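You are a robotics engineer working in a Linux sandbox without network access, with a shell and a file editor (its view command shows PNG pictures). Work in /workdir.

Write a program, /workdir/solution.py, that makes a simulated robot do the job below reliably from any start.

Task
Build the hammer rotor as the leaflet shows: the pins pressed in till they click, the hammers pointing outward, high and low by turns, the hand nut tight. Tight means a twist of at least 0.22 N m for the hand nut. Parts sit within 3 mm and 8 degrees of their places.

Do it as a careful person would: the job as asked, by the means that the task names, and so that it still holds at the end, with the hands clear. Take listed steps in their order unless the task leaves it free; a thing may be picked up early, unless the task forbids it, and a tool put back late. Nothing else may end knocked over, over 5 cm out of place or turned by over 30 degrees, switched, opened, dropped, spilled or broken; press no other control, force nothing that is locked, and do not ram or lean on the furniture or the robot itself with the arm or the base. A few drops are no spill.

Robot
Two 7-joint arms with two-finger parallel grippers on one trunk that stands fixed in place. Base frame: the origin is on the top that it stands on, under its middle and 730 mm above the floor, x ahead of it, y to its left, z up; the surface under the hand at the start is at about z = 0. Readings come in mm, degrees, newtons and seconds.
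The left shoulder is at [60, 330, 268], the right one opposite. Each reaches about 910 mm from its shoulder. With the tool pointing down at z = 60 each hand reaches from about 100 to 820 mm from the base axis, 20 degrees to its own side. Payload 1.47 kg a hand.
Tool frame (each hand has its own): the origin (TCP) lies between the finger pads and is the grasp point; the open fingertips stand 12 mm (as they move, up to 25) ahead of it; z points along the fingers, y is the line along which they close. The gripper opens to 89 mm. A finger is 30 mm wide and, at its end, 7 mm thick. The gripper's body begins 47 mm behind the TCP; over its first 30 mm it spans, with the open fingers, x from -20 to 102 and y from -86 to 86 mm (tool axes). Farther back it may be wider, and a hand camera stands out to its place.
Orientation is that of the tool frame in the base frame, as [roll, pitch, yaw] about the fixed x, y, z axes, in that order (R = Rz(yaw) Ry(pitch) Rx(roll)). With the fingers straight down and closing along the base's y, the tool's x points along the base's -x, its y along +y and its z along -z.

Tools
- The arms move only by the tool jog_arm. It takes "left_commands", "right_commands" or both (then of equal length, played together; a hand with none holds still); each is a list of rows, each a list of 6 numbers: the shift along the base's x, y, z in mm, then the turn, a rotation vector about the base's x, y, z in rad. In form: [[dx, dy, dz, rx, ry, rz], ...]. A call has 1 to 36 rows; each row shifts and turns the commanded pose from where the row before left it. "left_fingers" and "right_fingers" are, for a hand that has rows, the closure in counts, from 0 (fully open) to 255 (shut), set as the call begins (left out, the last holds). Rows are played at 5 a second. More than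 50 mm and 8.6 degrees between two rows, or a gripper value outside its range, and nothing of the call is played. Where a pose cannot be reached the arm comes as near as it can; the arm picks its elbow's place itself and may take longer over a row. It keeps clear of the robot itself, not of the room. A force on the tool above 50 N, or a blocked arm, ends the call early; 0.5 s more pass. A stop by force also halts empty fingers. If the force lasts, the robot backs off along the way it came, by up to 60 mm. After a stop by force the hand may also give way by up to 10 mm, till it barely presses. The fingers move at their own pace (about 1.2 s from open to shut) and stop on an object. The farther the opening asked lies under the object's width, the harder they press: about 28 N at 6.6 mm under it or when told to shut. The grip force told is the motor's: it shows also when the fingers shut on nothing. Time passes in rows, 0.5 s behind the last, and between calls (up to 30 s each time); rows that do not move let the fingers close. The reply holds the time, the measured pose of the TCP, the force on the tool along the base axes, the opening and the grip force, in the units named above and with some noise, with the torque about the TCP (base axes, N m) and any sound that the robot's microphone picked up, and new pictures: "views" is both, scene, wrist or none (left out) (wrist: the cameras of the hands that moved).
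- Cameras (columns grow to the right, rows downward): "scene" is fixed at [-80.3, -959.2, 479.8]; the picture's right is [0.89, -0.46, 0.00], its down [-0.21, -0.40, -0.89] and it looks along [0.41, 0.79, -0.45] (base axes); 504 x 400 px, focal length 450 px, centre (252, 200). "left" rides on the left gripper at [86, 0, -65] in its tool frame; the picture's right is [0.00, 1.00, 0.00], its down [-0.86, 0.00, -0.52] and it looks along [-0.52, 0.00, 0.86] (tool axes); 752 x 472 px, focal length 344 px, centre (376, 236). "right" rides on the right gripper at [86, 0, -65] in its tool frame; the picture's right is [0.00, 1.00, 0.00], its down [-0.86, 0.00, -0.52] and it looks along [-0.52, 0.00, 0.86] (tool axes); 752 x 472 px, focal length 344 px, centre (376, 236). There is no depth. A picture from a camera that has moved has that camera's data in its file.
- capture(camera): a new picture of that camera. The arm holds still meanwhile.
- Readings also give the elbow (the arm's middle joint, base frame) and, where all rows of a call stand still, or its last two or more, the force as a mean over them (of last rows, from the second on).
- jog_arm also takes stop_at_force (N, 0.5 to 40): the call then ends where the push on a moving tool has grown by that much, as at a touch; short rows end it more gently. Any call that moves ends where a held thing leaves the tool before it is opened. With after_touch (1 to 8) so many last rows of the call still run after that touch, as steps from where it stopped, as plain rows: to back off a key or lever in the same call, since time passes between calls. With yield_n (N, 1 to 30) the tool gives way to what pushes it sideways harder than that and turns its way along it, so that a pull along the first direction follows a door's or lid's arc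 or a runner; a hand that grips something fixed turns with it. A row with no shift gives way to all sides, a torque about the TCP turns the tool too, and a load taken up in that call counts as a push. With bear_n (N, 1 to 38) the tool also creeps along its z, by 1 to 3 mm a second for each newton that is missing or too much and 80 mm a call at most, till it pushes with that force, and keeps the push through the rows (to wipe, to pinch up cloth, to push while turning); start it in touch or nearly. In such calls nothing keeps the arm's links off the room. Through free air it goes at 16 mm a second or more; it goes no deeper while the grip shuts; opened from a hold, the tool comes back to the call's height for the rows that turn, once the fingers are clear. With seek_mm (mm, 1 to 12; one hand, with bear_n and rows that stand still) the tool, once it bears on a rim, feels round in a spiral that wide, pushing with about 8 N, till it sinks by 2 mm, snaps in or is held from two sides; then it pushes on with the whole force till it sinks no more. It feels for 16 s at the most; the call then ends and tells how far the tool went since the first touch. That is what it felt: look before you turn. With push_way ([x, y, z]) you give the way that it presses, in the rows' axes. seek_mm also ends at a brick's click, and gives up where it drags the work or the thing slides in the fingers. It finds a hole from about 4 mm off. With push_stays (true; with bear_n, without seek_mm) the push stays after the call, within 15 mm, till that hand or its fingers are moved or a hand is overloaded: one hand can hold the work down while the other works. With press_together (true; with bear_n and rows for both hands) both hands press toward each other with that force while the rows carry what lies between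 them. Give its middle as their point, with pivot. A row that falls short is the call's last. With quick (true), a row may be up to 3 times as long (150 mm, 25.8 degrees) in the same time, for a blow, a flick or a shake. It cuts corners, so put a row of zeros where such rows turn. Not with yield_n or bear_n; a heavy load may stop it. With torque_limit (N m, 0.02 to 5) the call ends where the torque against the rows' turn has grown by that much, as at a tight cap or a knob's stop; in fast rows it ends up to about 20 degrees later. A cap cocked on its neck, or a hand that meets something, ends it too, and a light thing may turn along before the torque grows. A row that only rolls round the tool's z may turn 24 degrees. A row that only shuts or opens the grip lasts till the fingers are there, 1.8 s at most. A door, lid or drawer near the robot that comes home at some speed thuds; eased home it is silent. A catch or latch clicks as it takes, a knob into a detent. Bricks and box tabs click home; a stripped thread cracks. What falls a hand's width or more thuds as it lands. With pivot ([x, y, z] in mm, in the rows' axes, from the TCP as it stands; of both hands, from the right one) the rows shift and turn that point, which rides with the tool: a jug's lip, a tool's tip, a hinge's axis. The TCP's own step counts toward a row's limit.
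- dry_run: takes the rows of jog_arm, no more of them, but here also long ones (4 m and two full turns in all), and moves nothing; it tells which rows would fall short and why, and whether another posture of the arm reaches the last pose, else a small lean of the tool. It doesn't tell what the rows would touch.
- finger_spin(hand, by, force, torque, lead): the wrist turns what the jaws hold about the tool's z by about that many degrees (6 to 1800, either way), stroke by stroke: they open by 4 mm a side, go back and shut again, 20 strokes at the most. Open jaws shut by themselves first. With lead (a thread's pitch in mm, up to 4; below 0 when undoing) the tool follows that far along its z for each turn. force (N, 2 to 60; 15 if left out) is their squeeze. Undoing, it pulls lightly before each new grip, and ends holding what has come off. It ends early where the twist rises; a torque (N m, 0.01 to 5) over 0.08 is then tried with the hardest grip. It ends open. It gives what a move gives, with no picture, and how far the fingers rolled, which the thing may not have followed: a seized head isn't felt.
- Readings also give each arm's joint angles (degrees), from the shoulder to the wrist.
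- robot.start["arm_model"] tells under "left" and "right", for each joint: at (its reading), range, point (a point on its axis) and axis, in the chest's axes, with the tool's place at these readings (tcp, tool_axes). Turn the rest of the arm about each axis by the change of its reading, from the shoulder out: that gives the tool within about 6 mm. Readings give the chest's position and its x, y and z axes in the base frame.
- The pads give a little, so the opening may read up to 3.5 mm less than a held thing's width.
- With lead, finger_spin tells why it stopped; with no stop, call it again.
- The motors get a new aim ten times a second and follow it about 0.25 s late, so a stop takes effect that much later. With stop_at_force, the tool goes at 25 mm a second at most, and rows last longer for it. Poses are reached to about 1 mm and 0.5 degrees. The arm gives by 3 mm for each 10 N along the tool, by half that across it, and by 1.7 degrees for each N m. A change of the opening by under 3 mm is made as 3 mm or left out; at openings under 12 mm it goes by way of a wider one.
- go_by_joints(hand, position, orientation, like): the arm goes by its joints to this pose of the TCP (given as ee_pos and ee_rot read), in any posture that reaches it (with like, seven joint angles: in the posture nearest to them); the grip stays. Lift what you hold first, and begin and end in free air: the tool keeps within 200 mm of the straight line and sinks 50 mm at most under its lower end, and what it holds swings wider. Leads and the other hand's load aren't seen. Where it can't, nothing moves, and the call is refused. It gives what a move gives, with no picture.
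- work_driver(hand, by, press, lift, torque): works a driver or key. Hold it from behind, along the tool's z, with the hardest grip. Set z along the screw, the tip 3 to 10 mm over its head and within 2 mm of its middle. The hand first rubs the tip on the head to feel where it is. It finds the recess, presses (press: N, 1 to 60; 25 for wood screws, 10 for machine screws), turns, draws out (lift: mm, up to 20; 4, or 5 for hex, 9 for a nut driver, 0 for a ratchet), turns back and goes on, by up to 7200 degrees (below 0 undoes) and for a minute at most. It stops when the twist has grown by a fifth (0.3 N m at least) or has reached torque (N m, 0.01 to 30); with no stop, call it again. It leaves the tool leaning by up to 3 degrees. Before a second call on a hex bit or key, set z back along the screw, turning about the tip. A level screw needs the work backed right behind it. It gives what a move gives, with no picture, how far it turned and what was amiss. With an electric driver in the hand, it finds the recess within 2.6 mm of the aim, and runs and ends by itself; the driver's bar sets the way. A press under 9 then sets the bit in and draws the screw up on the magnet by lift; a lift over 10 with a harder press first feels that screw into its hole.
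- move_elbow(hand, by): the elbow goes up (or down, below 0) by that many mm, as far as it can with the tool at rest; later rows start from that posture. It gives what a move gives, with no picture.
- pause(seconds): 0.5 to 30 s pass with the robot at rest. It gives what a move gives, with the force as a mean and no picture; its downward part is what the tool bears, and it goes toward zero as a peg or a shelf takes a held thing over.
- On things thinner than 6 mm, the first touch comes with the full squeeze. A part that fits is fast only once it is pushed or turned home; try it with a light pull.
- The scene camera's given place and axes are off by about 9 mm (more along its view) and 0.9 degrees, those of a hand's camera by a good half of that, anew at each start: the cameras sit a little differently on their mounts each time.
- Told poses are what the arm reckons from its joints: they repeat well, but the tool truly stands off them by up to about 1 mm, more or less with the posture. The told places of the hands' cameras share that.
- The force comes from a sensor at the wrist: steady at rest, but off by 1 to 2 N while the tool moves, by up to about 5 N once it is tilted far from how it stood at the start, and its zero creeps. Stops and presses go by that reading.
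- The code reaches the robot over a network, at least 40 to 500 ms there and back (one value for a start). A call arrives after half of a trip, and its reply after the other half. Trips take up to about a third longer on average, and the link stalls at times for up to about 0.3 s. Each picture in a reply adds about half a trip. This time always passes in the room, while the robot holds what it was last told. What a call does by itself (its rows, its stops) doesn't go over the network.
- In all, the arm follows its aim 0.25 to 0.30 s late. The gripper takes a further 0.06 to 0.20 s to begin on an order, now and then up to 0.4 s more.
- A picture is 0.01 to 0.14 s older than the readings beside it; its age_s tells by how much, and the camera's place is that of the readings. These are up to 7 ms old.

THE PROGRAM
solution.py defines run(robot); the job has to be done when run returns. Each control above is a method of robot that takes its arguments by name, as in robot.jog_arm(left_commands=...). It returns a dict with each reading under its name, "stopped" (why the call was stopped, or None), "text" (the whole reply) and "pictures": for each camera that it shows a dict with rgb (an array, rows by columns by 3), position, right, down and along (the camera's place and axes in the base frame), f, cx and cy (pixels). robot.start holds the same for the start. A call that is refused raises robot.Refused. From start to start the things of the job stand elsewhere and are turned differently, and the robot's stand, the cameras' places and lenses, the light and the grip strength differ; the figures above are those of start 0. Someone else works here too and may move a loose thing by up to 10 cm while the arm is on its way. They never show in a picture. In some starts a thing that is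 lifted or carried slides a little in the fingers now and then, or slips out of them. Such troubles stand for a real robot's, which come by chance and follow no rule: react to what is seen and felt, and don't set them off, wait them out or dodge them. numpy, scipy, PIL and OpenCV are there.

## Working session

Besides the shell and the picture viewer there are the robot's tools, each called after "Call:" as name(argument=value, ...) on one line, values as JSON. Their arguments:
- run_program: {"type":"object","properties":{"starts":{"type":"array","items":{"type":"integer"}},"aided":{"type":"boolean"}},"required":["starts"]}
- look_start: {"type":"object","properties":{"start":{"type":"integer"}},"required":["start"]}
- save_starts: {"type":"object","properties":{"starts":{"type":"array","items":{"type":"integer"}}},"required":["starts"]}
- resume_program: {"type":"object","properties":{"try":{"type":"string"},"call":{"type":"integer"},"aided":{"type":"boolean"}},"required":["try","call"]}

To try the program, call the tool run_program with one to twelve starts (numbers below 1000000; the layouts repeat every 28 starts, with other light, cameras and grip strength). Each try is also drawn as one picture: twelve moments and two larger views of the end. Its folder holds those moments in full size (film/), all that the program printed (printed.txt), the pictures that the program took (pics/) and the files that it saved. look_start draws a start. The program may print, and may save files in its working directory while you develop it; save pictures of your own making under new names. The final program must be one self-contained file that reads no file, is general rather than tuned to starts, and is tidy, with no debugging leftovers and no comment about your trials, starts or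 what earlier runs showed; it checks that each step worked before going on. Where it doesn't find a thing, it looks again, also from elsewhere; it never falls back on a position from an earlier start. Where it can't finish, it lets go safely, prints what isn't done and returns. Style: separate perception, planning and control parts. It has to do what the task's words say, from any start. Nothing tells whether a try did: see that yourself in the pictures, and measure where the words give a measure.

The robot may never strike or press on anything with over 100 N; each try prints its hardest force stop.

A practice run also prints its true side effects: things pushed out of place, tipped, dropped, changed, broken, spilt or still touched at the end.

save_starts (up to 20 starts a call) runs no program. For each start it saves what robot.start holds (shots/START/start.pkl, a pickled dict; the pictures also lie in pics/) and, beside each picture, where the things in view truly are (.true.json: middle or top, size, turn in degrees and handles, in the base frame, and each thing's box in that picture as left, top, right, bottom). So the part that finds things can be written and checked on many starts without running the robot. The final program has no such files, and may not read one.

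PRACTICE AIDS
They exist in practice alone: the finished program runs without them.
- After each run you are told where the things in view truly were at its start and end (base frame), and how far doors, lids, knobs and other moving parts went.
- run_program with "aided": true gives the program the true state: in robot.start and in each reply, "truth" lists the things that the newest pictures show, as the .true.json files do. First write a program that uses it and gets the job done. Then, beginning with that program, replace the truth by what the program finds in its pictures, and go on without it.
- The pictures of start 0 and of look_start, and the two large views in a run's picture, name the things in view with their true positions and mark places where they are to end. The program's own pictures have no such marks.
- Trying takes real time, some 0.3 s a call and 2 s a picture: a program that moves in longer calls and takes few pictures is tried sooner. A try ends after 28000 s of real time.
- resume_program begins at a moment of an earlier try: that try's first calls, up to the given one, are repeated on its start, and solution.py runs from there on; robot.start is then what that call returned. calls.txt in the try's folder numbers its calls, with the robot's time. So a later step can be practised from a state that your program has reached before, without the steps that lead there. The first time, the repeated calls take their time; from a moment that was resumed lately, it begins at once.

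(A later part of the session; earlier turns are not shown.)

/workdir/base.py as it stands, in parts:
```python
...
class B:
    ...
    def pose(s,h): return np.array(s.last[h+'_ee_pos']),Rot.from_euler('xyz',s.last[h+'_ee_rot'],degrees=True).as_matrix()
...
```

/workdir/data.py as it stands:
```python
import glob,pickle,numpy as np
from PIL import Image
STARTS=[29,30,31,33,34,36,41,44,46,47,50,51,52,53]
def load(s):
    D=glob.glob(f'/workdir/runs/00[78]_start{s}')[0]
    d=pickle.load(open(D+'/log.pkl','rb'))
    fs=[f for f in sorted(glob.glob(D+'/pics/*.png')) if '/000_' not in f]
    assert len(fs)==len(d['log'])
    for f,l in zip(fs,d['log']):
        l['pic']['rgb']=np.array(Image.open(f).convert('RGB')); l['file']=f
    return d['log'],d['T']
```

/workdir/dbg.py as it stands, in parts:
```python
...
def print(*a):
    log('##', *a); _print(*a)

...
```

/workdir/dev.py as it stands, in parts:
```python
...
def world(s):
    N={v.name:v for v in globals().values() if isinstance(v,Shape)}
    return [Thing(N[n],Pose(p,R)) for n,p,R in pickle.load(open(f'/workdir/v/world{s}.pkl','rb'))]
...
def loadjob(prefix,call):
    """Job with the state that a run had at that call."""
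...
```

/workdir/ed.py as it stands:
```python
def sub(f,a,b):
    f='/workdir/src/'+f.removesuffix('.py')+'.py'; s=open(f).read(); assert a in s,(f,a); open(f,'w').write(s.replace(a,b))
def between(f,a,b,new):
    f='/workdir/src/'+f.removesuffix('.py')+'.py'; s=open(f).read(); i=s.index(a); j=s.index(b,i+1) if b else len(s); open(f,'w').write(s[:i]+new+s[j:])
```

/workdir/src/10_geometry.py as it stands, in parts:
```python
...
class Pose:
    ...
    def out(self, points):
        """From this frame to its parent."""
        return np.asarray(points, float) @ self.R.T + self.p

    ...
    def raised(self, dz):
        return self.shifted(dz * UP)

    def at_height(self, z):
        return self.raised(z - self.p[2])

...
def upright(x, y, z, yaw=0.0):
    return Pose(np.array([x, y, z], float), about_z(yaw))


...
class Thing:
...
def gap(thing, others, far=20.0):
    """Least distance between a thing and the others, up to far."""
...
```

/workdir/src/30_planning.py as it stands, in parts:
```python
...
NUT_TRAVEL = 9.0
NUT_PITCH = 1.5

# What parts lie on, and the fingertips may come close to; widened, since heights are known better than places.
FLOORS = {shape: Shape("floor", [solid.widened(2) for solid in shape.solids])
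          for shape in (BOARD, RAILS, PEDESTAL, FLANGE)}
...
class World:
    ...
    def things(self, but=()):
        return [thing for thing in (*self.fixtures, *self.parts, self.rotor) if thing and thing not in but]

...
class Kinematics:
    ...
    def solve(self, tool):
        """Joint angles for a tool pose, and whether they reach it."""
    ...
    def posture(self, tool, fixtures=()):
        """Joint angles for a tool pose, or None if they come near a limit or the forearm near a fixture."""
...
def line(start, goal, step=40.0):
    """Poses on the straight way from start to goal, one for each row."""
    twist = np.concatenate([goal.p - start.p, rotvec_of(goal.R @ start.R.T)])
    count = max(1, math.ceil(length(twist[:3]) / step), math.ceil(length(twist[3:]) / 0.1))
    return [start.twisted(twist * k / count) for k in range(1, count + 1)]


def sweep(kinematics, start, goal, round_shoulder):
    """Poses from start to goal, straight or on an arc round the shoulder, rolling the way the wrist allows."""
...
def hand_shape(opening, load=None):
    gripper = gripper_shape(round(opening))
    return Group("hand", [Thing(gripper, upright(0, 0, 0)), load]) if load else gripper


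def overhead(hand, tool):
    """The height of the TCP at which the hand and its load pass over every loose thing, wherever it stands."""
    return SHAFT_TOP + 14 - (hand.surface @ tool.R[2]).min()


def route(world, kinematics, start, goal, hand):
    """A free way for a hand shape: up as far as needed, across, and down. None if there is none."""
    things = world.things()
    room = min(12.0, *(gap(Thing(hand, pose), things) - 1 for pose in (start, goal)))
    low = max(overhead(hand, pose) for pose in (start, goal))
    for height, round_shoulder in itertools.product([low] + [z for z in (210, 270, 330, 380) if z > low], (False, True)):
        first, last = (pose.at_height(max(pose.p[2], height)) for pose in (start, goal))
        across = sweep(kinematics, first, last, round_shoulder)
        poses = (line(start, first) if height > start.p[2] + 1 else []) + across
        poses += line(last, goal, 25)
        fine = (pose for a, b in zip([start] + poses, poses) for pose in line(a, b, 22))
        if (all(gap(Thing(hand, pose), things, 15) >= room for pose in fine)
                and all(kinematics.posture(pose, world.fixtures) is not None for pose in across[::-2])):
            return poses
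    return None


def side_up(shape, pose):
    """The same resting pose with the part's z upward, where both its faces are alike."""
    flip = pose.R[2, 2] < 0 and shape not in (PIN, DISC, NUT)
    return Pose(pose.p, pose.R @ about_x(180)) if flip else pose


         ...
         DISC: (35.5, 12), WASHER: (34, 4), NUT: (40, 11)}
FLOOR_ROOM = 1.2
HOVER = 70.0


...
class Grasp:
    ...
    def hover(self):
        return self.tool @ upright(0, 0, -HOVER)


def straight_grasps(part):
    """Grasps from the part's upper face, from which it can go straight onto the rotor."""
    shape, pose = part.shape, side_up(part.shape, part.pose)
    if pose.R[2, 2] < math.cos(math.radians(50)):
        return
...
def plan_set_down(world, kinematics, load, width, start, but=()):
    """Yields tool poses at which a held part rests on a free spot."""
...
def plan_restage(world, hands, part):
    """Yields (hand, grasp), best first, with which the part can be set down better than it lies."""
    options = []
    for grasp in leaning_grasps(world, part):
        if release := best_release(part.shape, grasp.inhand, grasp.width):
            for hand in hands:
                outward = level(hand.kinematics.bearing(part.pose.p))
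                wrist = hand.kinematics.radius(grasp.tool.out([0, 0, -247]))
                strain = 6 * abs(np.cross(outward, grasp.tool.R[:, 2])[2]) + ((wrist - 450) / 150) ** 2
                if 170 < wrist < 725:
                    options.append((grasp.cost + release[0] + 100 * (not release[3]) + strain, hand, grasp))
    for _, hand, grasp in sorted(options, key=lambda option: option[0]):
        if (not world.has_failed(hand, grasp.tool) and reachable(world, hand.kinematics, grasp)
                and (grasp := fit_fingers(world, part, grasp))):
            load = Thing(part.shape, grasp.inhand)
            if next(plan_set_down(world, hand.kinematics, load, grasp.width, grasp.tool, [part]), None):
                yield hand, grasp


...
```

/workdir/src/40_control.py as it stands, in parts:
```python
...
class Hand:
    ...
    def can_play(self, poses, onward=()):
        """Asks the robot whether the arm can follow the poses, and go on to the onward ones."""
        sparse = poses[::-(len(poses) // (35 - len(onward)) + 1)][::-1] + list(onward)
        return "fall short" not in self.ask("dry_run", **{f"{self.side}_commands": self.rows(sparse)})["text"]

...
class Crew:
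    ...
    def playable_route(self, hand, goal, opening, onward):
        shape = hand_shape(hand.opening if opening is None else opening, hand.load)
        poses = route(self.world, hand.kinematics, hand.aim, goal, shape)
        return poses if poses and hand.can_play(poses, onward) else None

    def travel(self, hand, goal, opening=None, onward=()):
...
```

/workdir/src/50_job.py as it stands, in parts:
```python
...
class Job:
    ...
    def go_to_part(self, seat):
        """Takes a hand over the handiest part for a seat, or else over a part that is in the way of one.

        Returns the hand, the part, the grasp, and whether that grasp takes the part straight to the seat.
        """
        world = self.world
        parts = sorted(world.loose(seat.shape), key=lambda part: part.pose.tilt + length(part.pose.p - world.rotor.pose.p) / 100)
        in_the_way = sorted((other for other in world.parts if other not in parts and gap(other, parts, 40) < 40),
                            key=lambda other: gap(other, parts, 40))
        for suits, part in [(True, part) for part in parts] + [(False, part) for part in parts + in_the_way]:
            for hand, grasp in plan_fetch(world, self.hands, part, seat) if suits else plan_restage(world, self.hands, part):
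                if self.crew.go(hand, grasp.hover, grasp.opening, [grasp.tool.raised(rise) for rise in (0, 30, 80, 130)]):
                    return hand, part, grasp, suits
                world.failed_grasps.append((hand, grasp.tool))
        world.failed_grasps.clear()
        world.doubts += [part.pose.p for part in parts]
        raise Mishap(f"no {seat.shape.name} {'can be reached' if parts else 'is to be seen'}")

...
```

```bash
cd /workdir && cat > t30.py <<'E'
from dev import *
job=loadjob('024_start160',352)
w=job.world
h=job.hands[0]
print(h.side,h.load and h.load.pose.p, h.load_width)
h.aim=h.pose=Pose(np.array([93,186,60.]),Rotation.from_euler('xyz',[-180,-15,135],degrees=True).as_matrix())
print(h.kinematics.solve(h.aim))
sh=hand_shape(19,h.load)
print('gap start',gap(Thing(sh,h.aim),w.things()))
for z in (60,80,100,120,150,180,210,270,330,380):
    p=h.aim.at_height(z)
    print(z,gap(Thing(sh,p),w.things()),h.kinematics.posture(p,w.fixtures), h.kinematics.solve(p))
for tool in itertools.islice(plan_set_down(w,h.kinematics,h.load,h.load_width,h.aim),5):
    print(tool.p,tool.yaw,route(w,h.kinematics,h.aim,tool.raised(30),sh) is not None)
E
python3 t30.py; ./lg 024_start160 | grep -n -E "^(34[0-9]|35[0-9]) |# plan|##" | tail -30 | cut -c1-260
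```

```text
right [-12.53  -0.    22.75] 19.5
(array([ 84.07,  19.03,   0.  , 125.76,  25.61,  27.92, -72.94]), np.True_)
gap start 2.339266204392132
60 2.339266204392132 [ 84.07  19.03   0.   125.76  25.61  27.92 -72.94] (array([ 84.07,  19.03,   0.  , 125.76,  25.61,  27.92, -72.94]), np.True_)
80 -0.6481935378497354 [ 83.69  16.44   0.   125.56  23.47  30.57 -70.83] (array([ 83.69,  16.44,   0.  , 125.56,  23.47,  30.57, -70.83]), np.True_)
100 -2.4635235067709687 [ 83.37  14.     0.   125.12  21.69  33.32 -69.03] (array([ 83.37,  14.  ,   0.  , 125.12,  21.69,  33.32, -69.03]), np.True_)
120 -2.4635235067709687 [ 83.09  11.72   0.   124.44  20.2   36.15 -67.46] (array([ 83.09,  11.72,   0.  , 124.44,  20.2 ,  36.15, -67.46]), np.True_)
150 -2.4635235067709687 [ 82.74   8.65   0.   122.98  18.36  40.52 -65.44] (array([ 82.74,   8.65,   0.  , 122.98,  18.36,  40.52, -65.44]), np.True_)
180 -2.4635235067709687 [ 82.46   5.93   0.   121.12  16.93  44.87 -63.71] (array([ 82.46,   5.93,   0.  , 121.12,  16.93,  44.87, -63.71]), np.True_)
210 -2.4635235067709687 [ 82.16   3.76   0.   118.57  15.73  49.5  -62.2 ] (array([ 82.16,   3.76,   0.  , 118.57,  15.73,  49.5 , -62.2 ]), np.True_)
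270 15.818652382408139 [ 81.7    0.8    0.   112.09  14.04  58.78 -59.7 ] (array([ 81.7 ,   0.8 ,   0.  , 112.09,  14.04,  58.78, -59.7 ]), np.True_)
330 20.0 [ 81.31  -0.33   0.   103.67  12.99  68.14 -57.63] (array([ 81.31,  -0.33,   0.  , 103.67,  12.99,  68.14, -57.63]), np.True_)
380 20.0 [ 81.02   0.29   0.    94.83  12.45  76.24 -56.02] (array([ 81.02,   0.29,   0.  ,  94.83,  12.45,  76.24, -56.02]), np.True_)
[294.03 171.73  38.21] 165.00000000000003 False
[294.65 173.23  38.21] 149.99999999999997 False
[295.64 174.52  38.21] 135.0 False
[296.93 175.5   38.21] 120.00000000000001 False
[298.42 176.12  38.21] 104.99999999999997 False
401:  # plan upper spacer 1 right [229. 313.  13.] T0 direct lean0 [ 0.    0.   22.18] cost0.0
417:340 t776 {right 1 views: wrist} [370.5 -53.2 140.4] [-179.9 -0.1 76.9] F [0.2 0.0 0.1] T [0.0 0.0 0.0] w 29.5 0.1 ez563  | 
421:341 dry_run {right 27} right hand would fall short: row 20 21 22 23 24 25 26 27 (row 20: the arm would meet the other arm; short by 13.0 mm and 6.0 degrees; no clear posture reaches the last pose from here; it does with the tool turned by [14.0 4.0 0.0] de
422:342 t784 {right 10} [370.8 -53.4 370.0] [-179.9 -0.1 76.9] F [0.0 0.1 0.2] T [-0.02 -0.02 -0.01] w 29.5 0.1 ez563  | 
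423:343 t787 go_by_joints {hand: right} [250.6 -600.3 369.9] [-180.0 0.1 -55.0] F [0.0 0.1 0.0] T [-0.02 -0.03 0.0] w 29.5 0.1 ez552  | 
424:344 dry_run {right 23} right hand would fall short: row 18 19 20 21 22 23 (row 18: the arm would meet the other arm; short by 53.0 mm and 12.0 degrees; no clear posture reaches the last pose from here; it does with the tool turned by [14.0 4.0 0.0] degrees
425:345 dry_run {right 27} right hand would fall short: row 20 21 22 23 24 25 26 27 (row 20: the arm would meet the other arm; short by 41.0 mm and 7.0 degrees; no clear posture reaches the last pose from here)
426:347 t796 {right 27 f153} [107.7 172.5 98.6] [-179.9 -14.9 135.0] F [-0.4 -0.1 0.1] T [0.01 -0.09 -0.01] w 35.6 0.0 ez484  | 
427:  # plan upper spacer 3 right [ 98. 181.   5.] T0 RESTAGE lean14 [-11.72   0.    22.56] cost14.3
428:348 t797 {right 1 views: wrist} [107.8 172.5 98.6] [-179.9 -14.9 134.9] F [-0.4 -0.1 0.1] T [0.01 -0.09 -0.01] w 35.6 0.1 ez484  | 
430:349 t802 {right 18 stop_at_force: 6} [93.6 185.8 30.2] [-179.9 -14.9 134.9] F [-0.3 0.0 0.3] T [0.0 -0.09 0.0] w 35.3 0.0 ez484  | 
431:350 t804 {right 1 f255} [93.4 185.6 30.2] [-179.9 -14.9 134.9] F [-0.3 0.0 0.3] T [-0.02 -0.09 0.0] w 19.1 22.4 ez484  | 
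432:351 t805 {right 4} [93.2 185.7 60.1] [-179.9 -14.9 134.9] F [-0.5 0.2 -0.1] T [-0.03 -0.1 -0.01] w 19.1 21.9 ez498  | 
433:## upper spacer 3: there is no room to set the short spacer down
435:352 t811 {right 19 stop_at_force: 15} [92.9 184.9 151.6] [-179.9 -14.9 135.0] F [-0.4 -0.1 -0.1] T [0.02 -0.09 -0.01] w 19.1 22.1 ez531  | 
436:353 dry_run {right 10} right hand would fall short: row 1 2 3 4 5 (row 1: the arm would meet the other arm; short by 34.0 mm and 5.0 degrees; another posture of the arm reaches the last pose)
437:354 dry_run {right 10} right hand would fall short: row 1 2 3 4 5 (row 1: the arm would meet the other arm; short by 35.0 mm and 3.0 degrees; another posture of the arm reaches the last pose)
438:355 dry_run {right 18} right hand would fall short: row 1 2 3 4 5 6 7 8 (row 1: the arm would meet the other arm; short by 36.0 mm and 0.0 degrees; another posture of the arm reaches the last pose)
439:356 dry_run {right 18} right hand would fall short: row 1 2 3 4 5 6 7 8 (row 1: the arm would meet the other arm; short by 36.0 mm and 0.0 degrees; another posture of the arm reaches the last pose)
440:357 dry_run {right 18} right hand would fall short: row 1 2 3 4 5 6 7 8 (row 1: the arm would meet the other arm; short by 36.0 mm and 0.0 degrees; another posture of the arm reaches the last pose)
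441:358 dry_run {right 21} right hand would fall short: row 1 2 3 4 5 6 7 8 9 10 11 (row 1: the arm would meet the other arm; short by 36.0 mm and 0.0 degrees; another posture of the arm reaches the last pose)
442:359 dry_run {right 23} right hand would fall short: row 1 2 3 4 5 6 7 8 9 10 11 12 13 (row 1: the arm would meet the other arm; short by 36.0 mm and 0.0 degrees; another posture of the arm reaches the last pose)
448:## upper spacer 3: there is no room to set the short spacer down
462:## upper spacer 3: there is no room to set the short spacer down
476:## upper spacer 3: there is no room to set the short spacer down
490:## upper spacer 3: there is no room to set the short spacer down
504:## upper spacer 3: there is no room to set the short spacer down
518:## upper spacer 3: there is no room to set the short spacer down
532:## upper spacer 3: there is no room to set the short spacer down
533:## Gave up at: upper spacer 3 [upper spacer 3 is not on the rotor rotor disc is not on the rotor]
```

```bash
cd /workdir && ./lg 024_start159 | grep -n -B14 -A8 "cannot bring" | cut -c1-330
```

```text
232-217 t507 move_elbow {hand: right by: 66.88608296907921} [199.5 50.9 57.4] [-179.9 -0.1 75.3] F [-0.5 0.4 -0.5] T [-0.08 -0.09 -0.01] w 20.1 25.9 ez537  | 
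233-219 t511 {right 13} [450.7 -111.5 149.6] [-179.9 0.1 1.8] F [-0.2 0.0 -0.5] T [-0.02 -0.03 -0.01] w 20.1 25.8 ez554  | 
234-220 t512 {right 1 views: wrist} [450.2 -111.5 149.4] [-179.9 0.1 1.9] F [-0.2 0.1 -0.5] T [-0.03 -0.03 -0.01] w 20.1 25.7 ez554  | 
235-  # load [0. 0. 0.] [0. 0. 0.] q0.64 n65 TRUE-est [-1.1 -0.5 -0.1] y51.0 T0
236-  # track rotor [ 0.3 -0.5  0. ] [0.  0.  0.6] q0.53 n418 TRUE-est [-0.3 -0.3  0. ] y-107.0 T0
237-221 t515 {right 9 stop_at_force: 6} [449.9 -111.8 108.2] [-180.0 0.1 2.3] F [-0.1 -0.1 -0.2] T [0.0 -0.02 0.0] w 20.1 26.1 ez542  | 
238-222 t517 {right 29 stop_at_force: 7} [451.0 -112.0 103.4] [-180.0 0.2 2.4] F [-0.7 -0.1 0.0] T [-0.03 -0.08 -0.01] w 20.1 25.8 ez539 STOP | stopped in row 5 (right hand): asked force
239-223 t519 {right 27 stop_at_force: 10} [450.4 -111.5 96.2] [-180.0 0.2 2.3] F [-0.9 0.1 0.5] T [-0.05 -0.07 0.0] w 19.1 26.5 ez537 STOP | stopped in row 6 (right hand): asked force
240-  # lowered False [ 0.   0.8 50.9] entry 58.0
241-224 t522 {right 11 stop_at_force: 12} [450.6 -111.8 150.0] [-180.0 0.1 2.4] F [-0.4 0.1 -0.7] T [-0.03 -0.05 -0.01] w 19.1 26.1 ez553  | 
242-226 t523 {right 2} [450.0 -111.5 150.5] [-180.0 0.1 2.8] F [0.0 -0.1 -0.7] T [0.0 -0.01 -0.01] w 19.1 26.3 ez553  | 
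243-227 t524 {right 1 views: wrist} [449.9 -111.6 150.5] [-180.0 0.1 2.8] F [-0.1 -0.1 -0.9] T [0.0 -0.02 -0.01] w 19.1 25.8 ez553  | 
244-  # load [ 0.3 -0.3 -2.6] [ 0.2 20.8 -0. ] q0.65 n65 TRUE-est [-2.1 -0.7 -1.8] y42.0 T20
245-  # track rotor [-0.1  0.2  0. ] [0.  0.  0.5] q0.58 n437 TRUE-est [-0.2 -0.5  0. ] y-107.0 T0
246:## lower spacer 4: the hand cannot bring it to its seat
247-== mark 227 recover wall880
248-229 t528 {right 10} [300.4 49.6 57.7] [-179.9 0.0 29.9] F [-0.5 0.0 -0.4] T [-0.02 -0.09 -0.01] w 19.1 25.9 ez521  | 
249-230 t532 {right 15 stop_at_force: 4} [299.7 49.2 29.3] [-179.9 0.0 29.8] F [-0.3 0.3 -0.1] T [-0.07 -0.02 0.0] w 19.1 25.6 ez509 STOP | stopped in row 14 (right hand): asked force
250-231 t533 {right 1 f170} [299.7 49.2 29.2] [-179.9 0.0 29.8] F [-0.3 0.3 -0.6] T [-0.06 -0.05 -0.01] w 29.0 0.1 ez509  | 
251-232 t535 {right 3} [300.7 48.9 68.9] [-179.8 0.0 29.8] F [-0.3 0.3 -0.4] T [-0.07 -0.05 -0.01] w 29.0 0.1 ez526  | 
252-== mark 232 set down wall894
253-234 t540 {right 17 f255} [401.2 -71.3 215.4] [179.9 0.0 140.2] F [-0.4 0.5 -0.5] T [-0.08 -0.07 -0.01] w 0.0 19.0 ez563  | 
254-235 t541 {right 1 views: wrist} [400.6 -71.0 215.1] [-180.0 0.0 140.1] F [-0.3 0.6 -0.4] T [-0.09 -0.05 -0.01] w 0.0 18.8 ez563  | 
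```

```bash
cd /workdir && for d in runs/024_*; do n=$(basename $d); echo "== $n"; ./lg $n | grep -E "move_elbow" | cut -c1-250 | head -3; ./lg $n | grep -E "^##" | cut -c1-120 | uniq -c; ./lg $n | grep -E "== mark .* end"; ./lg $n | grep -E "^[0-9]+ t" | tail -1 | cut -c1-20; done
```

```text
== 024_start142
29 t40 move_elbow {hand: right by: 77.69860294405328} [234.6 -91.4 347.6] [-180.0 -22.0 0.1] F [0.3 -0.8 -0.5] T [0.11 0.0 0.02] w 0.0 22.4 ez497  | 
56 t92 move_elbow {hand: left by: 76.86063152952755} [234.7 90.3 347.3] [-179.9 -22.0 0.1] F [0.2 0.4 -0.5] T [-0.04 0.0 -0.02] w 0.0 20.9 ez498  | 
74 t127 move_elbow {hand: right by: 63.88531108929965} [249.9 -600.2 369.6] [-179.9 0.2 -55.2] F [0.0 0.1 0.2] T [-0.01 -0.01 0.0] w 0.0 22.6 ez538  | 
      1 ## pin 2: the left arm did not arrive: stopped in row 5 (left hand): the held thing left the tool; the commanded pose is
      1 ## lower spacer 3: the fingers closed to 0 mm instead of 20 mm
      1 ## The hand nut withstood 0.31 N m.
      1 ## built
      1 ## pushed hammer 1
      1 ## pushed hammer 4
== mark 664 end wall2304
664 t1451 {right 12}
== 024_start150
29 t46 move_elbow {hand: right by: 72.98034718284191} [234.6 -90.6 347.7] [180.0 -22.0 0.1] F [-0.2 0.0 -0.1] T [0.0 -0.03 0.0] w 0.0 21.1 ez497  | 
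56 t100 move_elbow {hand: left by: 77.07306395041633} [234.2 90.6 347.5] [-180.0 -21.8 -0.1] F [-0.3 -0.1 0.0] T [0.02 -0.04 0.01] w 0.0 22.3 ez498  | 
83 t158 move_elbow {hand: right by: 65.2238394124189} [344.1 -159.5 169.3] [179.9 -0.1 154.9] F [-0.6 -0.1 0.1] T [0.0 -0.08 0.01] w 0.0 21.0 ez544  | 
      1 ## The hand nut withstood 0.43 N m.
      1 ## built
      1 ## pushed hammer 2
      1 ## pushed hammer 4
== mark 496 end wall1982
496 t1211 {right 12}
== 024_start152
29 t36 move_elbow {hand: right by: 74.44024914226418} [234.3 -90.1 347.3] [179.9 -22.0 0.0] F [0.2 -0.5 -0.4] T [0.08 -0.01 0.04] w 0.0 22.2 ez501  | 
56 t83 move_elbow {hand: left by: 76.69467342412247} [234.6 89.6 347.1] [179.9 -21.9 0.1] F [0.2 -1.1 0.5] T [0.16 0.05 0.06] w 0.0 21.8 ez499  | 
74 t116 move_elbow {hand: right by: 67.12476215406627} [248.4 -600.0 368.9] [179.9 0.1 -55.1] F [0.2 0.3 0.0] T [-0.04 0.03 0.01] w 0.0 22.3 ez537  | 
      1 ## pin 3: the left arm did not arrive: stopped in row 9 (left hand): the held thing left the tool; the commanded pose is
      1 ## hammer 3: the hammer did not come up in the fingers
      1 ## upper spacer 3: the left arm did not arrive: stopped in row 5 (left hand): the held thing left the tool; the commande
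      1 ## The hand nut withstood 0.31 N m.
      1 ## built
      1 ## pushed hammer 3
      1 ## pushed hammer 4
== mark 717 end wall2300
717 t1408 {right 14}
== 024_start153
29 t44 move_elbow {hand: right by: 77.17932156101188} [234.9 -90.6 347.1] [180.0 -22.0 -0.1] F [0.3 0.0 0.1] T [-0.02 0.05 -0.01] w 0.0 17.4 ez498  | 
56 t98 move_elbow {hand: left by: 73.32532253953923} [234.5 90.7 347.5] [-179.8 -22.0 -0.2] F [-0.2 -0.3 0.4] T [0.06 -0.01 0.02] w 0.0 22.3 ez497  | 
74 t135 move_elbow {hand: right by: 63.793849790889794} [249.6 -599.7 370.6] [-180.0 0.2 -55.1] F [0.5 0.2 0.0] T [-0.02 0.08 0.0] w 0.0 17.1 ez538  | 
      1 ## lower spacer 4: the right arm did not arrive: stopped in row 9 (right hand): the held thing left the tool; the comman
      1 ## rotor disc: the right arm did not arrive: stopped in row 7 (right hand): the held thing left the tool; the commanded 
      1 ## The hand nut withstood 0.31 N m.
      1 ## built
      1 ## pushed hammer 1
      1 ## pushed hammer 4
== mark 683 end wall2382
683 t1496 {right 13}
== 024_start154
29 t37 move_elbow {hand: right by: 74.76444572414505} [234.6 -90.1 347.8] [180.0 -21.9 -0.1] F [0.0 -0.1 0.1] T [0.01 0.01 0.02] w 0.0 20.9 ez500  | 
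56 t85 move_elbow {hand: left by: 72.52052214437526} [234.5 89.4 347.0] [-179.8 -22.0 -0.2] F [0.1 -0.1 -0.9] T [0.01 -0.06 0.0] w 0.0 21.0 ez498  | 
74 t118 move_elbow {hand: right by: 67.64209774577955} [248.9 -599.6 369.5] [-179.9 0.2 -55.0] F [0.2 -0.1 -0.1] T [0.02 0.03 0.0] w 0.0 21.5 ez536  | 
      1 ## upper spacer 1: the fingers closed to 0 mm instead of 20 mm
      1 ## The hand nut withstood 0.36 N m.
      1 ## built
      1 ## pushed hammer 2
      1 ## pushed hammer 1
== mark 588 end wall2010
588 t1229 {right 14}
== 024_start155
29 t37 move_elbow {hand: right by: 73.8719969665749} [234.6 -90.7 346.5] [-180.0 -21.9 0.0] F [0.5 0.1 0.1] T [-0.04 0.08 -0.02] w 0.0 21.2 ez499  | 
56 t84 move_elbow {hand: left by: 76.20122766507427} [234.6 90.5 348.0] [-180.0 -21.9 0.0] F [-0.2 -0.1 -0.1] T [0.02 -0.02 0.02] w 0.0 17.8 ez498  | 
74 t117 move_elbow {hand: right by: 66.62529156283108} [250.2 -599.7 370.7] [180.0 0.0 -55.0] F [0.1 0.3 0.5] T [-0.03 0.0 0.0] w 0.0 21.0 ez538  | 
      1 ## The hand nut withstood 0.34 N m.
      1 ## built
      1 ## pushed hammer 2
      1 ## pushed hammer 3
== mark 549 end wall2085
549 t1169 {right 11}
== 024_start156
29 t40 move_elbow {hand: right by: 77.6498839643134} [234.4 -90.0 347.7] [180.0 -21.9 0.0] F [-0.3 0.1 -0.2] T [-0.01 -0.06 -0.01] w 0.0 22.0 ez499  | 
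56 t89 move_elbow {hand: left by: 72.88362615070207} [234.8 90.7 347.6] [179.9 -21.9 0.1] F [0.6 -1.1 -1.1] T [0.18 0.03 0.07] w 0.0 22.2 ez497  | 
74 t129 move_elbow {hand: right by: 65.44741729308316} [248.6 -600.6 369.4] [-179.8 0.0 -54.8] F [0.2 0.1 0.0] T [0.0 0.01 0.0] w 0.0 22.2 ez538  | 
      1 ## lower spacer 3: the right arm did not arrive: stopped in row 4 (right hand): the held thing left the tool; the comman
      1 ## rotor disc: the right arm did not arrive: stopped in row 5 (right hand): the held thing left the tool; the commanded 
      1 ## The hand nut withstood 0.42 N m.
      1 ## built
      1 ## pushed hammer 4
      1 ## pushed hammer 3
== mark 676 end wall2307
676 t1449 {right 9} 
== 024_start157
29 t41 move_elbow {hand: right by: 72.00232931066705} [234.5 -90.7 347.7] [-180.0 -22.0 -0.1] F [0.2 -0.2 0.0] T [0.0 0.0 0.0] w 0.0 17.5 ez496  | 
56 t91 move_elbow {hand: left by: 77.18090109600473} [234.2 90.1 347.8] [179.8 -21.8 0.1] F [0.0 -0.2 -0.2] T [0.03 -0.01 0.01] w 0.0 22.2 ez499  | 
89 t183 move_elbow {hand: right by: 100.81542333145364} [467.9 -64.2 170.3] [179.9 0.0 -85.0] F [0.4 -0.3 0.0] T [0.04 0.07 0.0] w 0.0 17.2 ez537  | 
      1 ## The hand nut withstood 0.38 N m.
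      1 ## built
      1 ## pushed hammer 2
      1 ## pushed hammer 1
== mark 480 end wall1763
480 t1105 {right 14}
== 024_start158
29 t41 move_elbow {hand: right by: 74.64493215125538} [234.6 -90.0 347.6] [179.9 -21.9 -0.1] F [0.5 0.4 -0.3] T [-0.05 0.05 -0.02] w 0.0 15.0 ez500  | 
56 t93 move_elbow {hand: left by: 77.190329048575} [234.8 90.1 347.1] [180.0 -22.0 -0.1] F [0.2 -0.2 -0.3] T [0.01 0.01 0.01] w 0.0 19.1 ez499  | 
74 t128 move_elbow {hand: right by: 66.97392326357414} [249.3 -600.6 369.3] [-179.9 0.2 -55.0] F [-0.2 0.2 0.1] T [-0.03 -0.04 -0.01] w 0.0 15.3 ez537  | 
      1 ## upper spacer 4: the left arm did not arrive: stopped in row 10 (left hand): the held thing left the tool; the command
      1 ## The hand nut withstood 0.35 N m.
      1 ## built
      1 ## pushed hammer 3
      1 ## pushed hammer 4
== mark 605 end wall2243
605 t1354 {right 15}
== 024_start159
29 t45 move_elbow {hand: right by: 73.03866623330828} [234.5 -90.8 347.2] [-179.9 -21.9 -0.1] F [0.2 -0.3 -0.2] T [0.03 0.02 0.03] w 0.0 18.6 ez496  | 
56 t100 move_elbow {hand: left by: 77.09650188348917} [234.6 90.3 347.5] [-180.0 -22.0 -0.1] F [-0.7 0.2 -0.1] T [-0.02 -0.1 -0.01] w 0.0 16.6 ez498  | 
91 t203 move_elbow {hand: left by: 76.71406450902259} [249.4 600.6 369.6] [-179.8 0.1 54.9] F [-0.8 0.8 0.0] T [-0.11 -0.1 0.01] w 0.0 16.9 ez538  | 
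      1 ## lower spacer 4: the hand cannot bring it to its seat
      1 ## lower spacer 3: the fingers closed to 0 mm instead of 20 mm
      1 ## The hand nut withstood 0.32 N m.
      1 ## built
      1 ## pushed hammer 3
      1 ## pushed hammer 1
== mark 770 end wall2808
770 t1788 {right 13}
== 024_start160
29 t42 move_elbow {hand: right by: 74.18130644842029} [235.1 -90.5 347.4] [180.0 -22.1 0.0] F [0.4 0.3 -0.2] T [-0.04 0.06 -0.02] w 0.0 16.2 ez500  | 
56 t97 move_elbow {hand: left by: 72.15401294249273} [234.0 90.3 347.4] [180.0 -21.8 0.0] F [-0.6 -0.3 0.5] T [0.06 -0.05 0.02] w 0.0 17.5 ez497  | 
74 t133 move_elbow {hand: right by: 66.75950913638894} [249.1 -600.0 369.9] [179.9 0.2 -54.9] F [-0.1 -0.1 0.0] T [0.0 0.0 0.0] w 0.0 15.8 ez537  | 
      8 ## upper spacer 3: there is no room to set the short spacer down
      1 ## Gave up at: upper spacer 3 [upper spacer 3 is not on the rotor rotor disc is not on the rotor]
== mark 455 end wall1395
455 t878 {right 2} [
== 024_start165
29 t39 move_elbow {hand: right by: 74.72865997618158} [234.6 -90.7 347.4] [-179.9 -22.1 -0.1] F [0.0 0.0 -0.3] T [0.0 -0.02 0.0] w 0.0 17.8 ez499  | 
56 t89 move_elbow {hand: left by: 76.36031083880312} [234.6 90.4 347.9] [-180.0 -22.0 0.1] F [-0.1 0.2 0.0] T [-0.03 -0.02 -0.02] w 0.0 17.0 ez499  | 
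89 t155 move_elbow {hand: right by: 66.69423218825648} [249.2 -600.1 369.8] [179.7 0.2 -54.7] F [-0.4 0.2 0.3] T [-0.03 -0.06 0.01] w 0.0 18.4 ez537  | 
      1 ## lower spacer 3: the right arm did not arrive: stopped in row 4 (right hand): the held thing left the tool; the comman
      1 ## hammer 4: the right arm did not arrive: stopped in row 5 (right hand): the held thing left the tool; the commanded po
      1 ## The hand nut withstood 0.33 N m.
      1 ## built
      1 ## pushed hammer 3
      1 ## pushed hammer 1
== mark 793 end wall2685
793 t1676 {left 16} 
```

```bash
cd /workdir && for s in 142 154 159; do echo == $s; ./lg 024_start$s | grep -B9 -A1 "closed to 0" | cut -c1-260; ./lg 024_start$s | grep -A60 "closed to 0" | grep -m1 "# parts" | cut -c1-700; ./lg 024_start$s | grep  -m1 "# parts" | cut -c1-900; done
```

```text
== 142
== mark 270 done lower spacer 1 wall891
272 t573 {left 13 f153} [388.1 284.0 116.1] [179.9 0.3 -12.8] F [-0.1 0.0 -0.1] T [0.0 -0.01 0.01] w 36.0 0.1 ez563  | 
  # plan lower spacer 3 left [388. 284.  23.] T0 direct lean0 [ 0.    0.   23.18] cost0.0
273 t574 {left 1 views: wrist} [388.0 284.0 116.0] [-180.0 0.2 -12.8] F [0.0 0.3 -0.2] T [-0.03 0.0 0.0] w 36.0 0.0 ez563  | 
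  # track long spacer [ 0.4 -0.4  0. ] [-0.   0.  -0.3] q0.83 n82 TRUE-est [-0.3  0.5  0. ] y-176.0 T0
274 t579 {left 18 stop_at_force: 6} [388.4 284.2 46.0] [-179.8 -0.2 -13.3] F [-0.2 0.3 0.2] T [-0.04 -0.01 0.02] w 36.0 0.0 ez564  | 
275 t580 {left 1 f255} [388.5 284.2 45.9] [-179.8 -0.2 -13.3] F [0.0 0.2 0.0] T [-0.03 0.02 0.01] w 0.0 22.7 ez564  | 
276 t582 {left 1 f152} [388.5 284.2 45.9] [-179.8 -0.2 -13.2] F [-0.2 0.1 -0.2] T [-0.01 0.0 0.01] w 36.0 0.1 ez564  | 
277 t583 {left 3} [388.0 283.6 116.6] [-179.9 -0.1 -12.8] F [0.2 0.0 0.3] T [0.0 0.03 0.01] w 36.0 0.1 ez564  | 
## lower spacer 3: the fingers closed to 0 mm instead of 20 mm
== mark 277 recover wall903
  # parts hamme 274,-333,19 q0.76; hamme 282,-445,19 q0.75; hamme 285,-500,19 q0.74; hamme 278,-389,19 q0.73; hand  517,-476,16 q0.79; long  298,255,23 q0.82; long  542,288,9 T90 q0.73; long  365,338,10 T90 q0.59; rotor 393,-293,20 q0.73; short 296,301,13 q0.81; short 81,234,5 q0.61; washe 394,-479,17 q0.86;
  # parts hamme 274,-333,19 q0.76; hamme 281,-445,19 q0.73; hamme 278,-389,19 q0.73; hamme 285,-501,19 q0.72; hand  517,-476,16 q0.79; long  388,284,23 q0.82; long  489,218,23 q0.81; long  542,289,9 T90 q0.69; long  365,338,10 T90 q0.57; pin 450,284,43 q0.54; pin 450,228,43 q0.53; pin 450,171,43 q0.47; pin 450,116,43 q0.50; rotor 393,-294,20 q0.74; short 217,153,13 q0.76; short 296,301,13 q0.74; short 237,280,13 q0.71; short 81,234,5 q0.60; washe 394,-479,17 q0.86;
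== 154
328 t687 {right 16} [249.1 -599.7 369.4] [-179.8 0.1 -54.7] F [-0.1 0.0 0.2] T [-0.01 -0.01 -0.02] w 30.1 0.1 ez550  | 
330 t689 {left 10 f153} [305.9 429.3 85.7] [179.8 38.4 88.9] F [-0.3 1.0 -1.3] T [-0.26 -0.01 0.03] w 35.5 0.1 ez562  | 
  # plan upper spacer 1 left [305. 375.  10.] T38 direct lean38 [ 4.   -0.   23.48] cost7.1
331 t690 {left 1 views: wrist} [305.6 429.3 85.7] [179.8 38.4 88.9] F [-0.3 0.8 -1.2] T [-0.24 -0.02 0.04] w 35.5 0.0 ez563  | 
  # track short spacer [ 0.9 -0.6  0. ] [-0.   0.  -0.7] q0.76 n66 TRUE-est [-0.3  1.7  0.4] y-115.0 T38
332 t695 {left 18 stop_at_force: 6} [305.4 386.3 30.2] [179.9 38.4 88.5] F [-0.4 0.7 -1.4] T [-0.24 -0.03 0.05] w 35.5 0.0 ez557  | 
333 t696 {left 1 f255} [306.1 386.0 30.3] [179.9 38.4 88.5] F [-0.3 0.7 -1.3] T [-0.23 -0.01 0.05] w 0.0 21.1 ez557  | 
334 t698 {left 1 f153} [306.1 385.9 30.2] [179.9 38.4 88.5] F [-0.4 0.6 -1.2] T [-0.21 -0.01 0.05] w 35.8 0.1 ez557  | 
335 t699 {left 3} [305.3 429.9 85.0] [-180.0 38.4 89.1] F [-0.2 0.7 -1.5] T [-0.25 -0.01 0.02] w 35.8 0.1 ez563  | 
## upper spacer 1: the fingers closed to 0 mm instead of 20 mm
== mark 335 recover wall1094
  # parts hand  445,-478,12 T27 q0.69; rotor 437,-258,20 q0.70; short 358,400,5 q0.82; short 207,250,9 T31 q0.57; washe 383,-420,18 q0.82;
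  # parts hamme 272,-324,19 q0.75; hamme 273,-380,19 q0.74; hamme 273,-437,19 q0.72; hamme 271,-268,19 q0.71; hand  445,-478,12 T27 q0.69; long  401,168,23 q0.82; long  342,203,23 q0.81; long  378,402,10 T90 q0.67; long  544,143,9 T90 q0.66; pin 449,333,43 q0.58; pin 449,278,43 q0.56; pin 449,222,43 q0.51; pin 449,166,43 q0.44; rotor 437,-258,20 q0.70; short 236,296,13 q0.73; short 305,375,10 T38 q0.66; short 126,139,5 q0.62; short 207,250,9 T36 q0.53; washe 383,-420,18 q0.81;
== 159
326 t738 {left 20} [249.1 600.8 370.4] [-179.9 0.0 55.1] F [-1.8 1.1 0.9] T [-0.16 -0.25 0.0] w 30.0 0.1 ez501  | 
328 t743 {right 21 f153} [463.0 50.5 88.9] [-179.9 34.9 -86.7] F [0.0 -0.3 0.0] T [0.04 -0.01 -0.01] w 35.3 0.0 ez525  | 
  # plan lower spacer 3 right [460. 105.  10.] T90 RESTAGE lean35 [ 0.29  0.   25.59] cost18.3
329 t744 {right 1 views: wrist} [462.7 50.3 89.1] [-179.9 34.8 -86.7] F [0.0 -0.3 -0.2] T [0.05 -0.01 -0.01] w 35.3 0.0 ez525  | 
  # track long spacer [ 0.7 -2.   0. ] [ 0.   0.  -0.5] q0.73 n82 TRUE-est [-0.4  1.5  0.3] y2.0 T90
330 t749 {right 18 stop_at_force: 6} [460.9 88.5 31.6] [-180.0 34.8 -87.2] F [-0.2 -0.3 -0.2] T [0.04 -0.03 -0.02] w 35.3 0.1 ez493  | 
331 t750 {right 1 f255} [460.9 88.1 31.3] [-180.0 34.8 -87.2] F [-0.1 -0.3 -0.2] T [0.04 -0.02 -0.02] w 0.0 19.2 ez493  | 
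332 t752 {right 1 f154} [460.9 88.1 31.3] [-180.0 34.8 -87.2] F [0.0 -0.3 -0.2] T [0.04 -0.01 -0.01] w 34.6 0.0 ez493  | 
333 t754 {right 3} [462.3 50.0 87.9] [-179.9 35.1 -87.0] F [0.0 -0.1 -0.5] T [0.05 0.0 -0.01] w 34.6 0.0 ez525  | 
## lower spacer 3: the fingers closed to 0 mm instead of 20 mm
== mark 333 recover wall1189
  # parts hamme 233,-383,19 q0.57; hamme 230,-271,19 q0.56; hamme 231,-327,19 q0.55; hamme 234,-439,19 q0.54; hand  426,-449,16 q0.64; long  450,398,10 T90 q0.66; long  375,75,9 T90 q0.61; long  489,216,10 T90 q0.58; rotor 407,-264,20 q0.54; short 171,285,13 q0.65; short 55,171,5 q0.59; washe 343,-423,15 q0.77;
  # parts hamme 233,-384,19 q0.54; hamme 234,-440,19 q0.54; hamme 230,-271,19 q0.52; hamme 232,-328,19 q0.52; hand  426,-449,16 q0.62; long  437,289,23 q0.83; long  488,216,9 T90 q0.69; long  450,398,10 T90 q0.66; long  459,105,10 T90 q0.63; pin 399,279,43 q0.55; pin 399,167,43 q0.48; pin 399,223,43 q0.48; pin 399,334,43 q0.48; rotor 408,-264,20 q0.55; short 252,328,13 q0.79; short 171,285,13 q0.67; short 54,171,5 q0.65; short 112,206,5 q0.64; washe 344,-423,15 q0.79;
```

```bash
cd /workdir && ./lg 024_start159 | grep -E -A12 "^20[0-9] " | head -50 | cut -c1-260
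```

```text
200 t467 {left 1 views: wrist} [121.5 188.6 96.1] [-179.9 20.2 -60.0] F [-0.7 0.8 0.4] T [-0.14 -0.1 -0.02] w 35.6 0.1 ez527  | 
  # track short spacer [ 1.2 -1.2  0. ] [0. 0. 0.] q0.78 n66 TRUE-est [ 0.2 -0.1  0. ] y126.0 T0
201 t472 {left 18 stop_at_force: 6} [110.4 207.9 31.6] [-179.9 20.3 -60.0] F [-0.5 0.8 0.5] T [-0.13 -0.08 0.0] w 35.6 0.0 ez549  | 
202 t473 {left 1 f255} [110.5 207.6 31.7] [-179.8 19.9 -59.9] F [-0.6 0.7 0.7] T [-0.13 -0.11 -0.02] w 19.5 25.5 ez547  | 
203 t475 {left 4} [110.5 208.5 61.4] [-179.8 19.9 -59.9] F [-0.6 0.8 0.3] T [-0.14 -0.09 -0.01] w 19.5 26.0 ez528  | 
205 t478 {left 12} [198.3 52.3 60.9] [-179.8 19.9 -59.9] F [-1.1 0.6 0.4] T [-0.11 -0.17 -0.03] w 19.5 25.8 ez558  | 
206 t482 {left 15 stop_at_force: 4} [198.4 52.1 31.6] [179.9 19.8 -60.1] F [-0.5 1.0 0.4] T [-0.16 -0.09 0.0] w 19.5 26.0 ez552 STOP | stopped in row 15 (left hand): asked force
207 t484 {left 1 f170} [199.1 53.0 31.7] [179.9 19.8 -60.1] F [-0.5 1.0 0.2] T [-0.15 -0.07 0.0] w 29.7 0.0 ez552  | 
208 t485 {left 3} [205.1 41.4 69.5] [179.9 19.8 -60.1] F [-0.5 0.7 0.5] T [-0.13 -0.09 -0.01] w 29.7 0.2 ez557  | 
== mark 208 set down wall834
210 t491 {left 18} [249.0 600.7 370.1] [179.9 0.0 55.1] F [-1.1 0.6 0.6] T [-0.09 -0.15 -0.01] w 29.7 0.1 ez531  | 
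212 t496 {right 19 f153} [199.5 49.0 97.4] [180.0 0.1 75.3] F [-0.3 0.6 -0.2] T [-0.09 -0.05 -0.01] w 36.0 0.0 ez483  | 
  # plan lower spacer 4 right [200.  50.   5.] T0 direct lean0 [ 0.    0.   22.18] cost0.0
213 t497 {right 1 views: wrist} [199.7 49.1 97.7] [180.0 0.0 75.3] F [-0.1 0.5 -0.2] T [-0.09 -0.02 -0.01] w 36.0 0.0 ez483  | 
  # track short spacer [0.2 0.6 0. ] [0. 0. 0.] q0.86 n65 TRUE-est [-0.3 -1.5  0. ] y125.0 T0
214 t502 {right 18 stop_at_force: 6} [200.2 50.8 27.3] [180.0 0.0 75.3] F [-0.3 0.2 -0.1] T [-0.06 -0.05 0.0] w 36.0 0.0 ez466  | 
215 t504 {right 1 f255} [200.1 50.6 27.3] [180.0 0.0 75.3] F [-0.4 0.1 0.0] T [-0.04 -0.05 0.0] w 20.1 25.6 ez466  | 
216 t505 {right 4} [199.9 50.4 57.5] [180.0 0.0 75.2] F [-0.5 0.5 -0.4] T [-0.09 -0.08 0.0] w 20.1 26.3 ez477  | 
== mark 216 holding lower spacer 4 wall851
217 t507 move_elbow {hand: right by: 66.88608296907921} [199.5 50.9 57.4] [-179.9 -0.1 75.3] F [-0.5 0.4 -0.5] T [-0.08 -0.09 -0.01] w 20.1 25.9 ez537  | 
219 t511 {right 13} [450.7 -111.5 149.6] [-179.9 0.1 1.8] F [-0.2 0.0 -0.5] T [-0.02 -0.03 -0.01] w 20.1 25.8 ez554  | 
```

```bash
cd /workdir && cat ed.py && python3 - <<'E'
from ed import *
between('30_planning.py','def route(','def side_up','''def route(world, kinematics, start, goal, hand, back=0.0):
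    """A free way for a hand shape: so far back along the tool, up as far as needed, across, and down; or None."""
    things, clear = world.things(), start @ upright(0, 0, -back)
    room = min(12.0, *(gap(Thing(hand, pose), things) - 1 for pose in (start, goal)))
    low = max(overhead(hand, pose) for pose in (start, goal))
    for height, round_shoulder in itertools.product([low] + [z for z in (210, 270, 330, 380) if z > low], (False, True)):
        first, last = (pose.at_height(max(pose.p[2], height)) for pose in (clear, goal))
        across = sweep(kinematics, first, last, round_shoulder)
        poses = (line(start, clear) if back else []) + (line(clear, first) if height > clear.p[2] + 1 else [])
        poses += across + line(last, goal, 25)
        fine = (pose for a, b in zip([start] + poses, poses) for pose in line(a, b, 22))
        if (all(gap(Thing(hand, pose), things, 15) >= room for pose in fine)
                and all(kinematics.posture(pose, world.fixtures) is not None for pose in across[::-2])):
            return poses
    return None


def routes(world, kinematics, start, goal, hand):
    """Yields a free way that begins upward, and for a leaning tool one that begins by backing out."""
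    return filter(None, (route(world, kinematics, start, goal, hand, back) for back in (0, HOVER)[:1 + (start.tilt > 8)]))


''')
sub('30_planning.py','''            if next(plan_set_down(world, hand.kinematics, load, grasp.width, grasp.tool, [part]), None):
                yield hand, grasp''','''            spots = itertools.islice(plan_set_down(world, hand.kinematics, load, grasp.width, grasp.tool, [part]), 3)
            if any(any(routes(world, hand.kinematics, grasp.tool.raised(LIFT), tool.raised(LIFT), hand_shape(grasp.width, load)))
                   for tool in spots):
                yield hand, grasp''')
E
grep -n "raised(30)\|HOVER = " src/*.py
```

```text
def sub(f,a,b):
    f='/workdir/src/'+f.removesuffix('.py')+'.py'; s=open(f).read(); assert a in s,(f,a); open(f,'w').write(s.replace(a,b))
def between(f,a,b,new):
    f='/workdir/src/'+f.removesuffix('.py')+'.py'; s=open(f).read(); i=s.index(a); j=s.index(b,i+1) if b else len(s); open(f,'w').write(s[:i]+new+s[j:])
src/30_planning.py:231:HOVER = 70.0
src/50_job.py:132:        if not hand.move(hand.aim.raised(30), 8) or not hand.load:
src/50_job.py:140:            if self.crew.go(hand, tool.raised(30), onward=[tool]):
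```

```bash
cd /workdir && python3 - <<'E'
from ed import *
sub('30_planning','''    room = min(12.0, *(gap(Thing(hand, pose), things) - 1 for pose in (start, goal)))
    low =''','''    at_start, at_clear, at_goal = (gap(Thing(hand, pose), things, 13) for pose in (start, clear, goal))
    room = min(at_start, max(at_clear, 3), at_goal) - 1
    low =''')
sub('30_planning','''FLOOR_ROOM = 1.2
HOVER = 70.0
''','''FLOOR_ROOM = 1.2
''')
sub('30_planning','''NUT_PITCH = 1.5
''','''NUT_PITCH = 1.5
HOVER = 70.0
LIFT = 30.0
''')
sub('30_planning','''        return self.tool @ upright(0, 0, -HOVER)
''','''        return self.tool @ upright(0, 0, -HOVER)

    @property
    def in_and_out(self):
        """The way from the hover to the part, and away with it."""
        return [self.tool, self.tool.raised(LIFT), self.hover.raised(LIFT), self.hover.raised(2 * LIFT)]
''')
sub('50_job','hand.aim.raised(30), 8','hand.aim.raised(LIFT), 8')
sub('50_job','tool.raised(30), onward','tool.raised(LIFT), onward')
sub('50_job','[grasp.tool.raised(rise) for rise in (0, 30, 80, 130)]','grasp.in_and_out')
sub('40_control','''        poses = route(self.world, hand.kinematics, hand.aim, goal, shape)
        return poses if poses and hand.can_play(poses, onward) else None
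''','''        ways = routes(self.world, hand.kinematics, hand.aim, goal, shape)
        return next((poses for poses in ways if hand.can_play(poses, onward)), None)
''')
E
cat >> t30.py <<'E'
for z in (60,151):
  for tool in itertools.islice(plan_set_down(w,h.kinematics,h.load,h.load_width,h.aim),2):
    print([ [p.p.round().tolist() for p in r] for r in routes(w,h.kinematics,h.aim.at_height(z),tool.raised(30),sh)])
E
python3 t30.py | tail -4; cat t21.py; ls runs | tail -30 | tr '\n' ' '
```

```text
[[[99.0, 180.0, 94.0], [106.0, 173.0, 128.0], [106.0, 173.0, 151.0], [143.0, 173.0, 151.0], [181.0, 173.0, 151.0], [219.0, 172.0, 151.0], [256.0, 172.0, 151.0], [294.0, 172.0, 151.0], [294.0, 172.0, 130.0], [294.0, 172.0, 110.0], [294.0, 172.0, 89.0], [294.0, 172.0, 68.0]]]
[[[99.0, 180.0, 94.0], [106.0, 173.0, 128.0], [106.0, 173.0, 151.0], [144.0, 173.0, 151.0], [181.0, 173.0, 151.0], [219.0, 173.0, 151.0], [257.0, 173.0, 151.0], [295.0, 173.0, 151.0], [295.0, 173.0, 130.0], [295.0, 173.0, 110.0], [295.0, 173.0, 89.0], [295.0, 173.0, 68.0]]]
[[[133.0, 183.0, 151.0], [173.0, 180.0, 151.0], [214.0, 177.0, 151.0], [254.0, 175.0, 151.0], [294.0, 172.0, 151.0], [294.0, 172.0, 130.0], [294.0, 172.0, 110.0], [294.0, 172.0, 89.0], [294.0, 172.0, 68.0]], [[99.0, 180.0, 185.0], [106.0, 173.0, 219.0], [143.0, 173.0, 205.0], [181.0, 173.0, 191.0], [219.0, 172.0, 178.0], [256.0, 172.0, 164.0], [294.0, 172.0, 151.0], [294.0, 172.0, 130.0], [294.0, 172.0, 110.0], [294.0, 172.0, 89.0], [294.0, 172.0, 68.0]]]
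[[[133.0, 183.0, 151.0], [174.0, 181.0, 151.0], [214.0, 178.0, 151.0], [254.0, 176.0, 151.0], [295.0, 173.0, 151.0], [295.0, 173.0, 130.0], [295.0, 173.0, 110.0], [295.0, 173.0, 89.0], [295.0, 173.0, 68.0]], [[99.0, 180.0, 185.0], [106.0, 173.0, 219.0], [144.0, 173.0, 205.0], [181.0, 173.0, 191.0], [219.0, 173.0, 178.0], [257.0, 173.0, 164.0], [295.0, 173.0, 151.0], [295.0, 173.0, 130.0], [295.0, 173.0, 110.0], [295.0, 173.0, 89.0], [295.0, 173.0, 68.0]]]
from t20 import *
import dev
src=open('dbg.py').read(); exec(src[src.index('def dump'):src.index('class _Bare')])
def getjob(run):
    import os
    R=pickle.load(open(f'runs/{run}/rec.pkl','rb'))['rec']
    ns=[r['n'] for r in R if r['tag']=='view']; ds=[r['n'] for r in R if r['tag'] in('dropped','recover')]
    d=ds[0] if ds and '25' not in run else 0
    job=loadjob(run,d or 86); f=f'v/job_{run}.pkl'
    if os.path.exists(f):
        st,bare,low=pickle.load(open(f,'rb')); dev.restore(job,st); job.world.table=TableTop(bare,low); return job
    V=list(loadrun(run,[n for n in ns if n>d][:19 if d else 16]).values())
    job.world.parts=[]; job.world.fixtures=job.world.body; job.lookout.read_table(V)
    pickle.dump((dump(job),job.world.table.bare,job.world.table.low),open(f,'wb')); return job
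if __name__=='__main__':
  for run in sys.argv[1:]:
    job=getjob(run); print(run,plans(job))
020_start67 020_start71 020_start80 020_start82 021_start114 021_start115 021_start116 021_start117 021_start118 021_start119 021_start120 021_start121 021_start122 021_start123 021_start131 021_start137 022_start122 023_start122 024_start142 024_start150 024_start152 024_start153 024_start154 024_start155 024_start156 024_start157 024_start158 024_start159 024_start160 024_start165 
```

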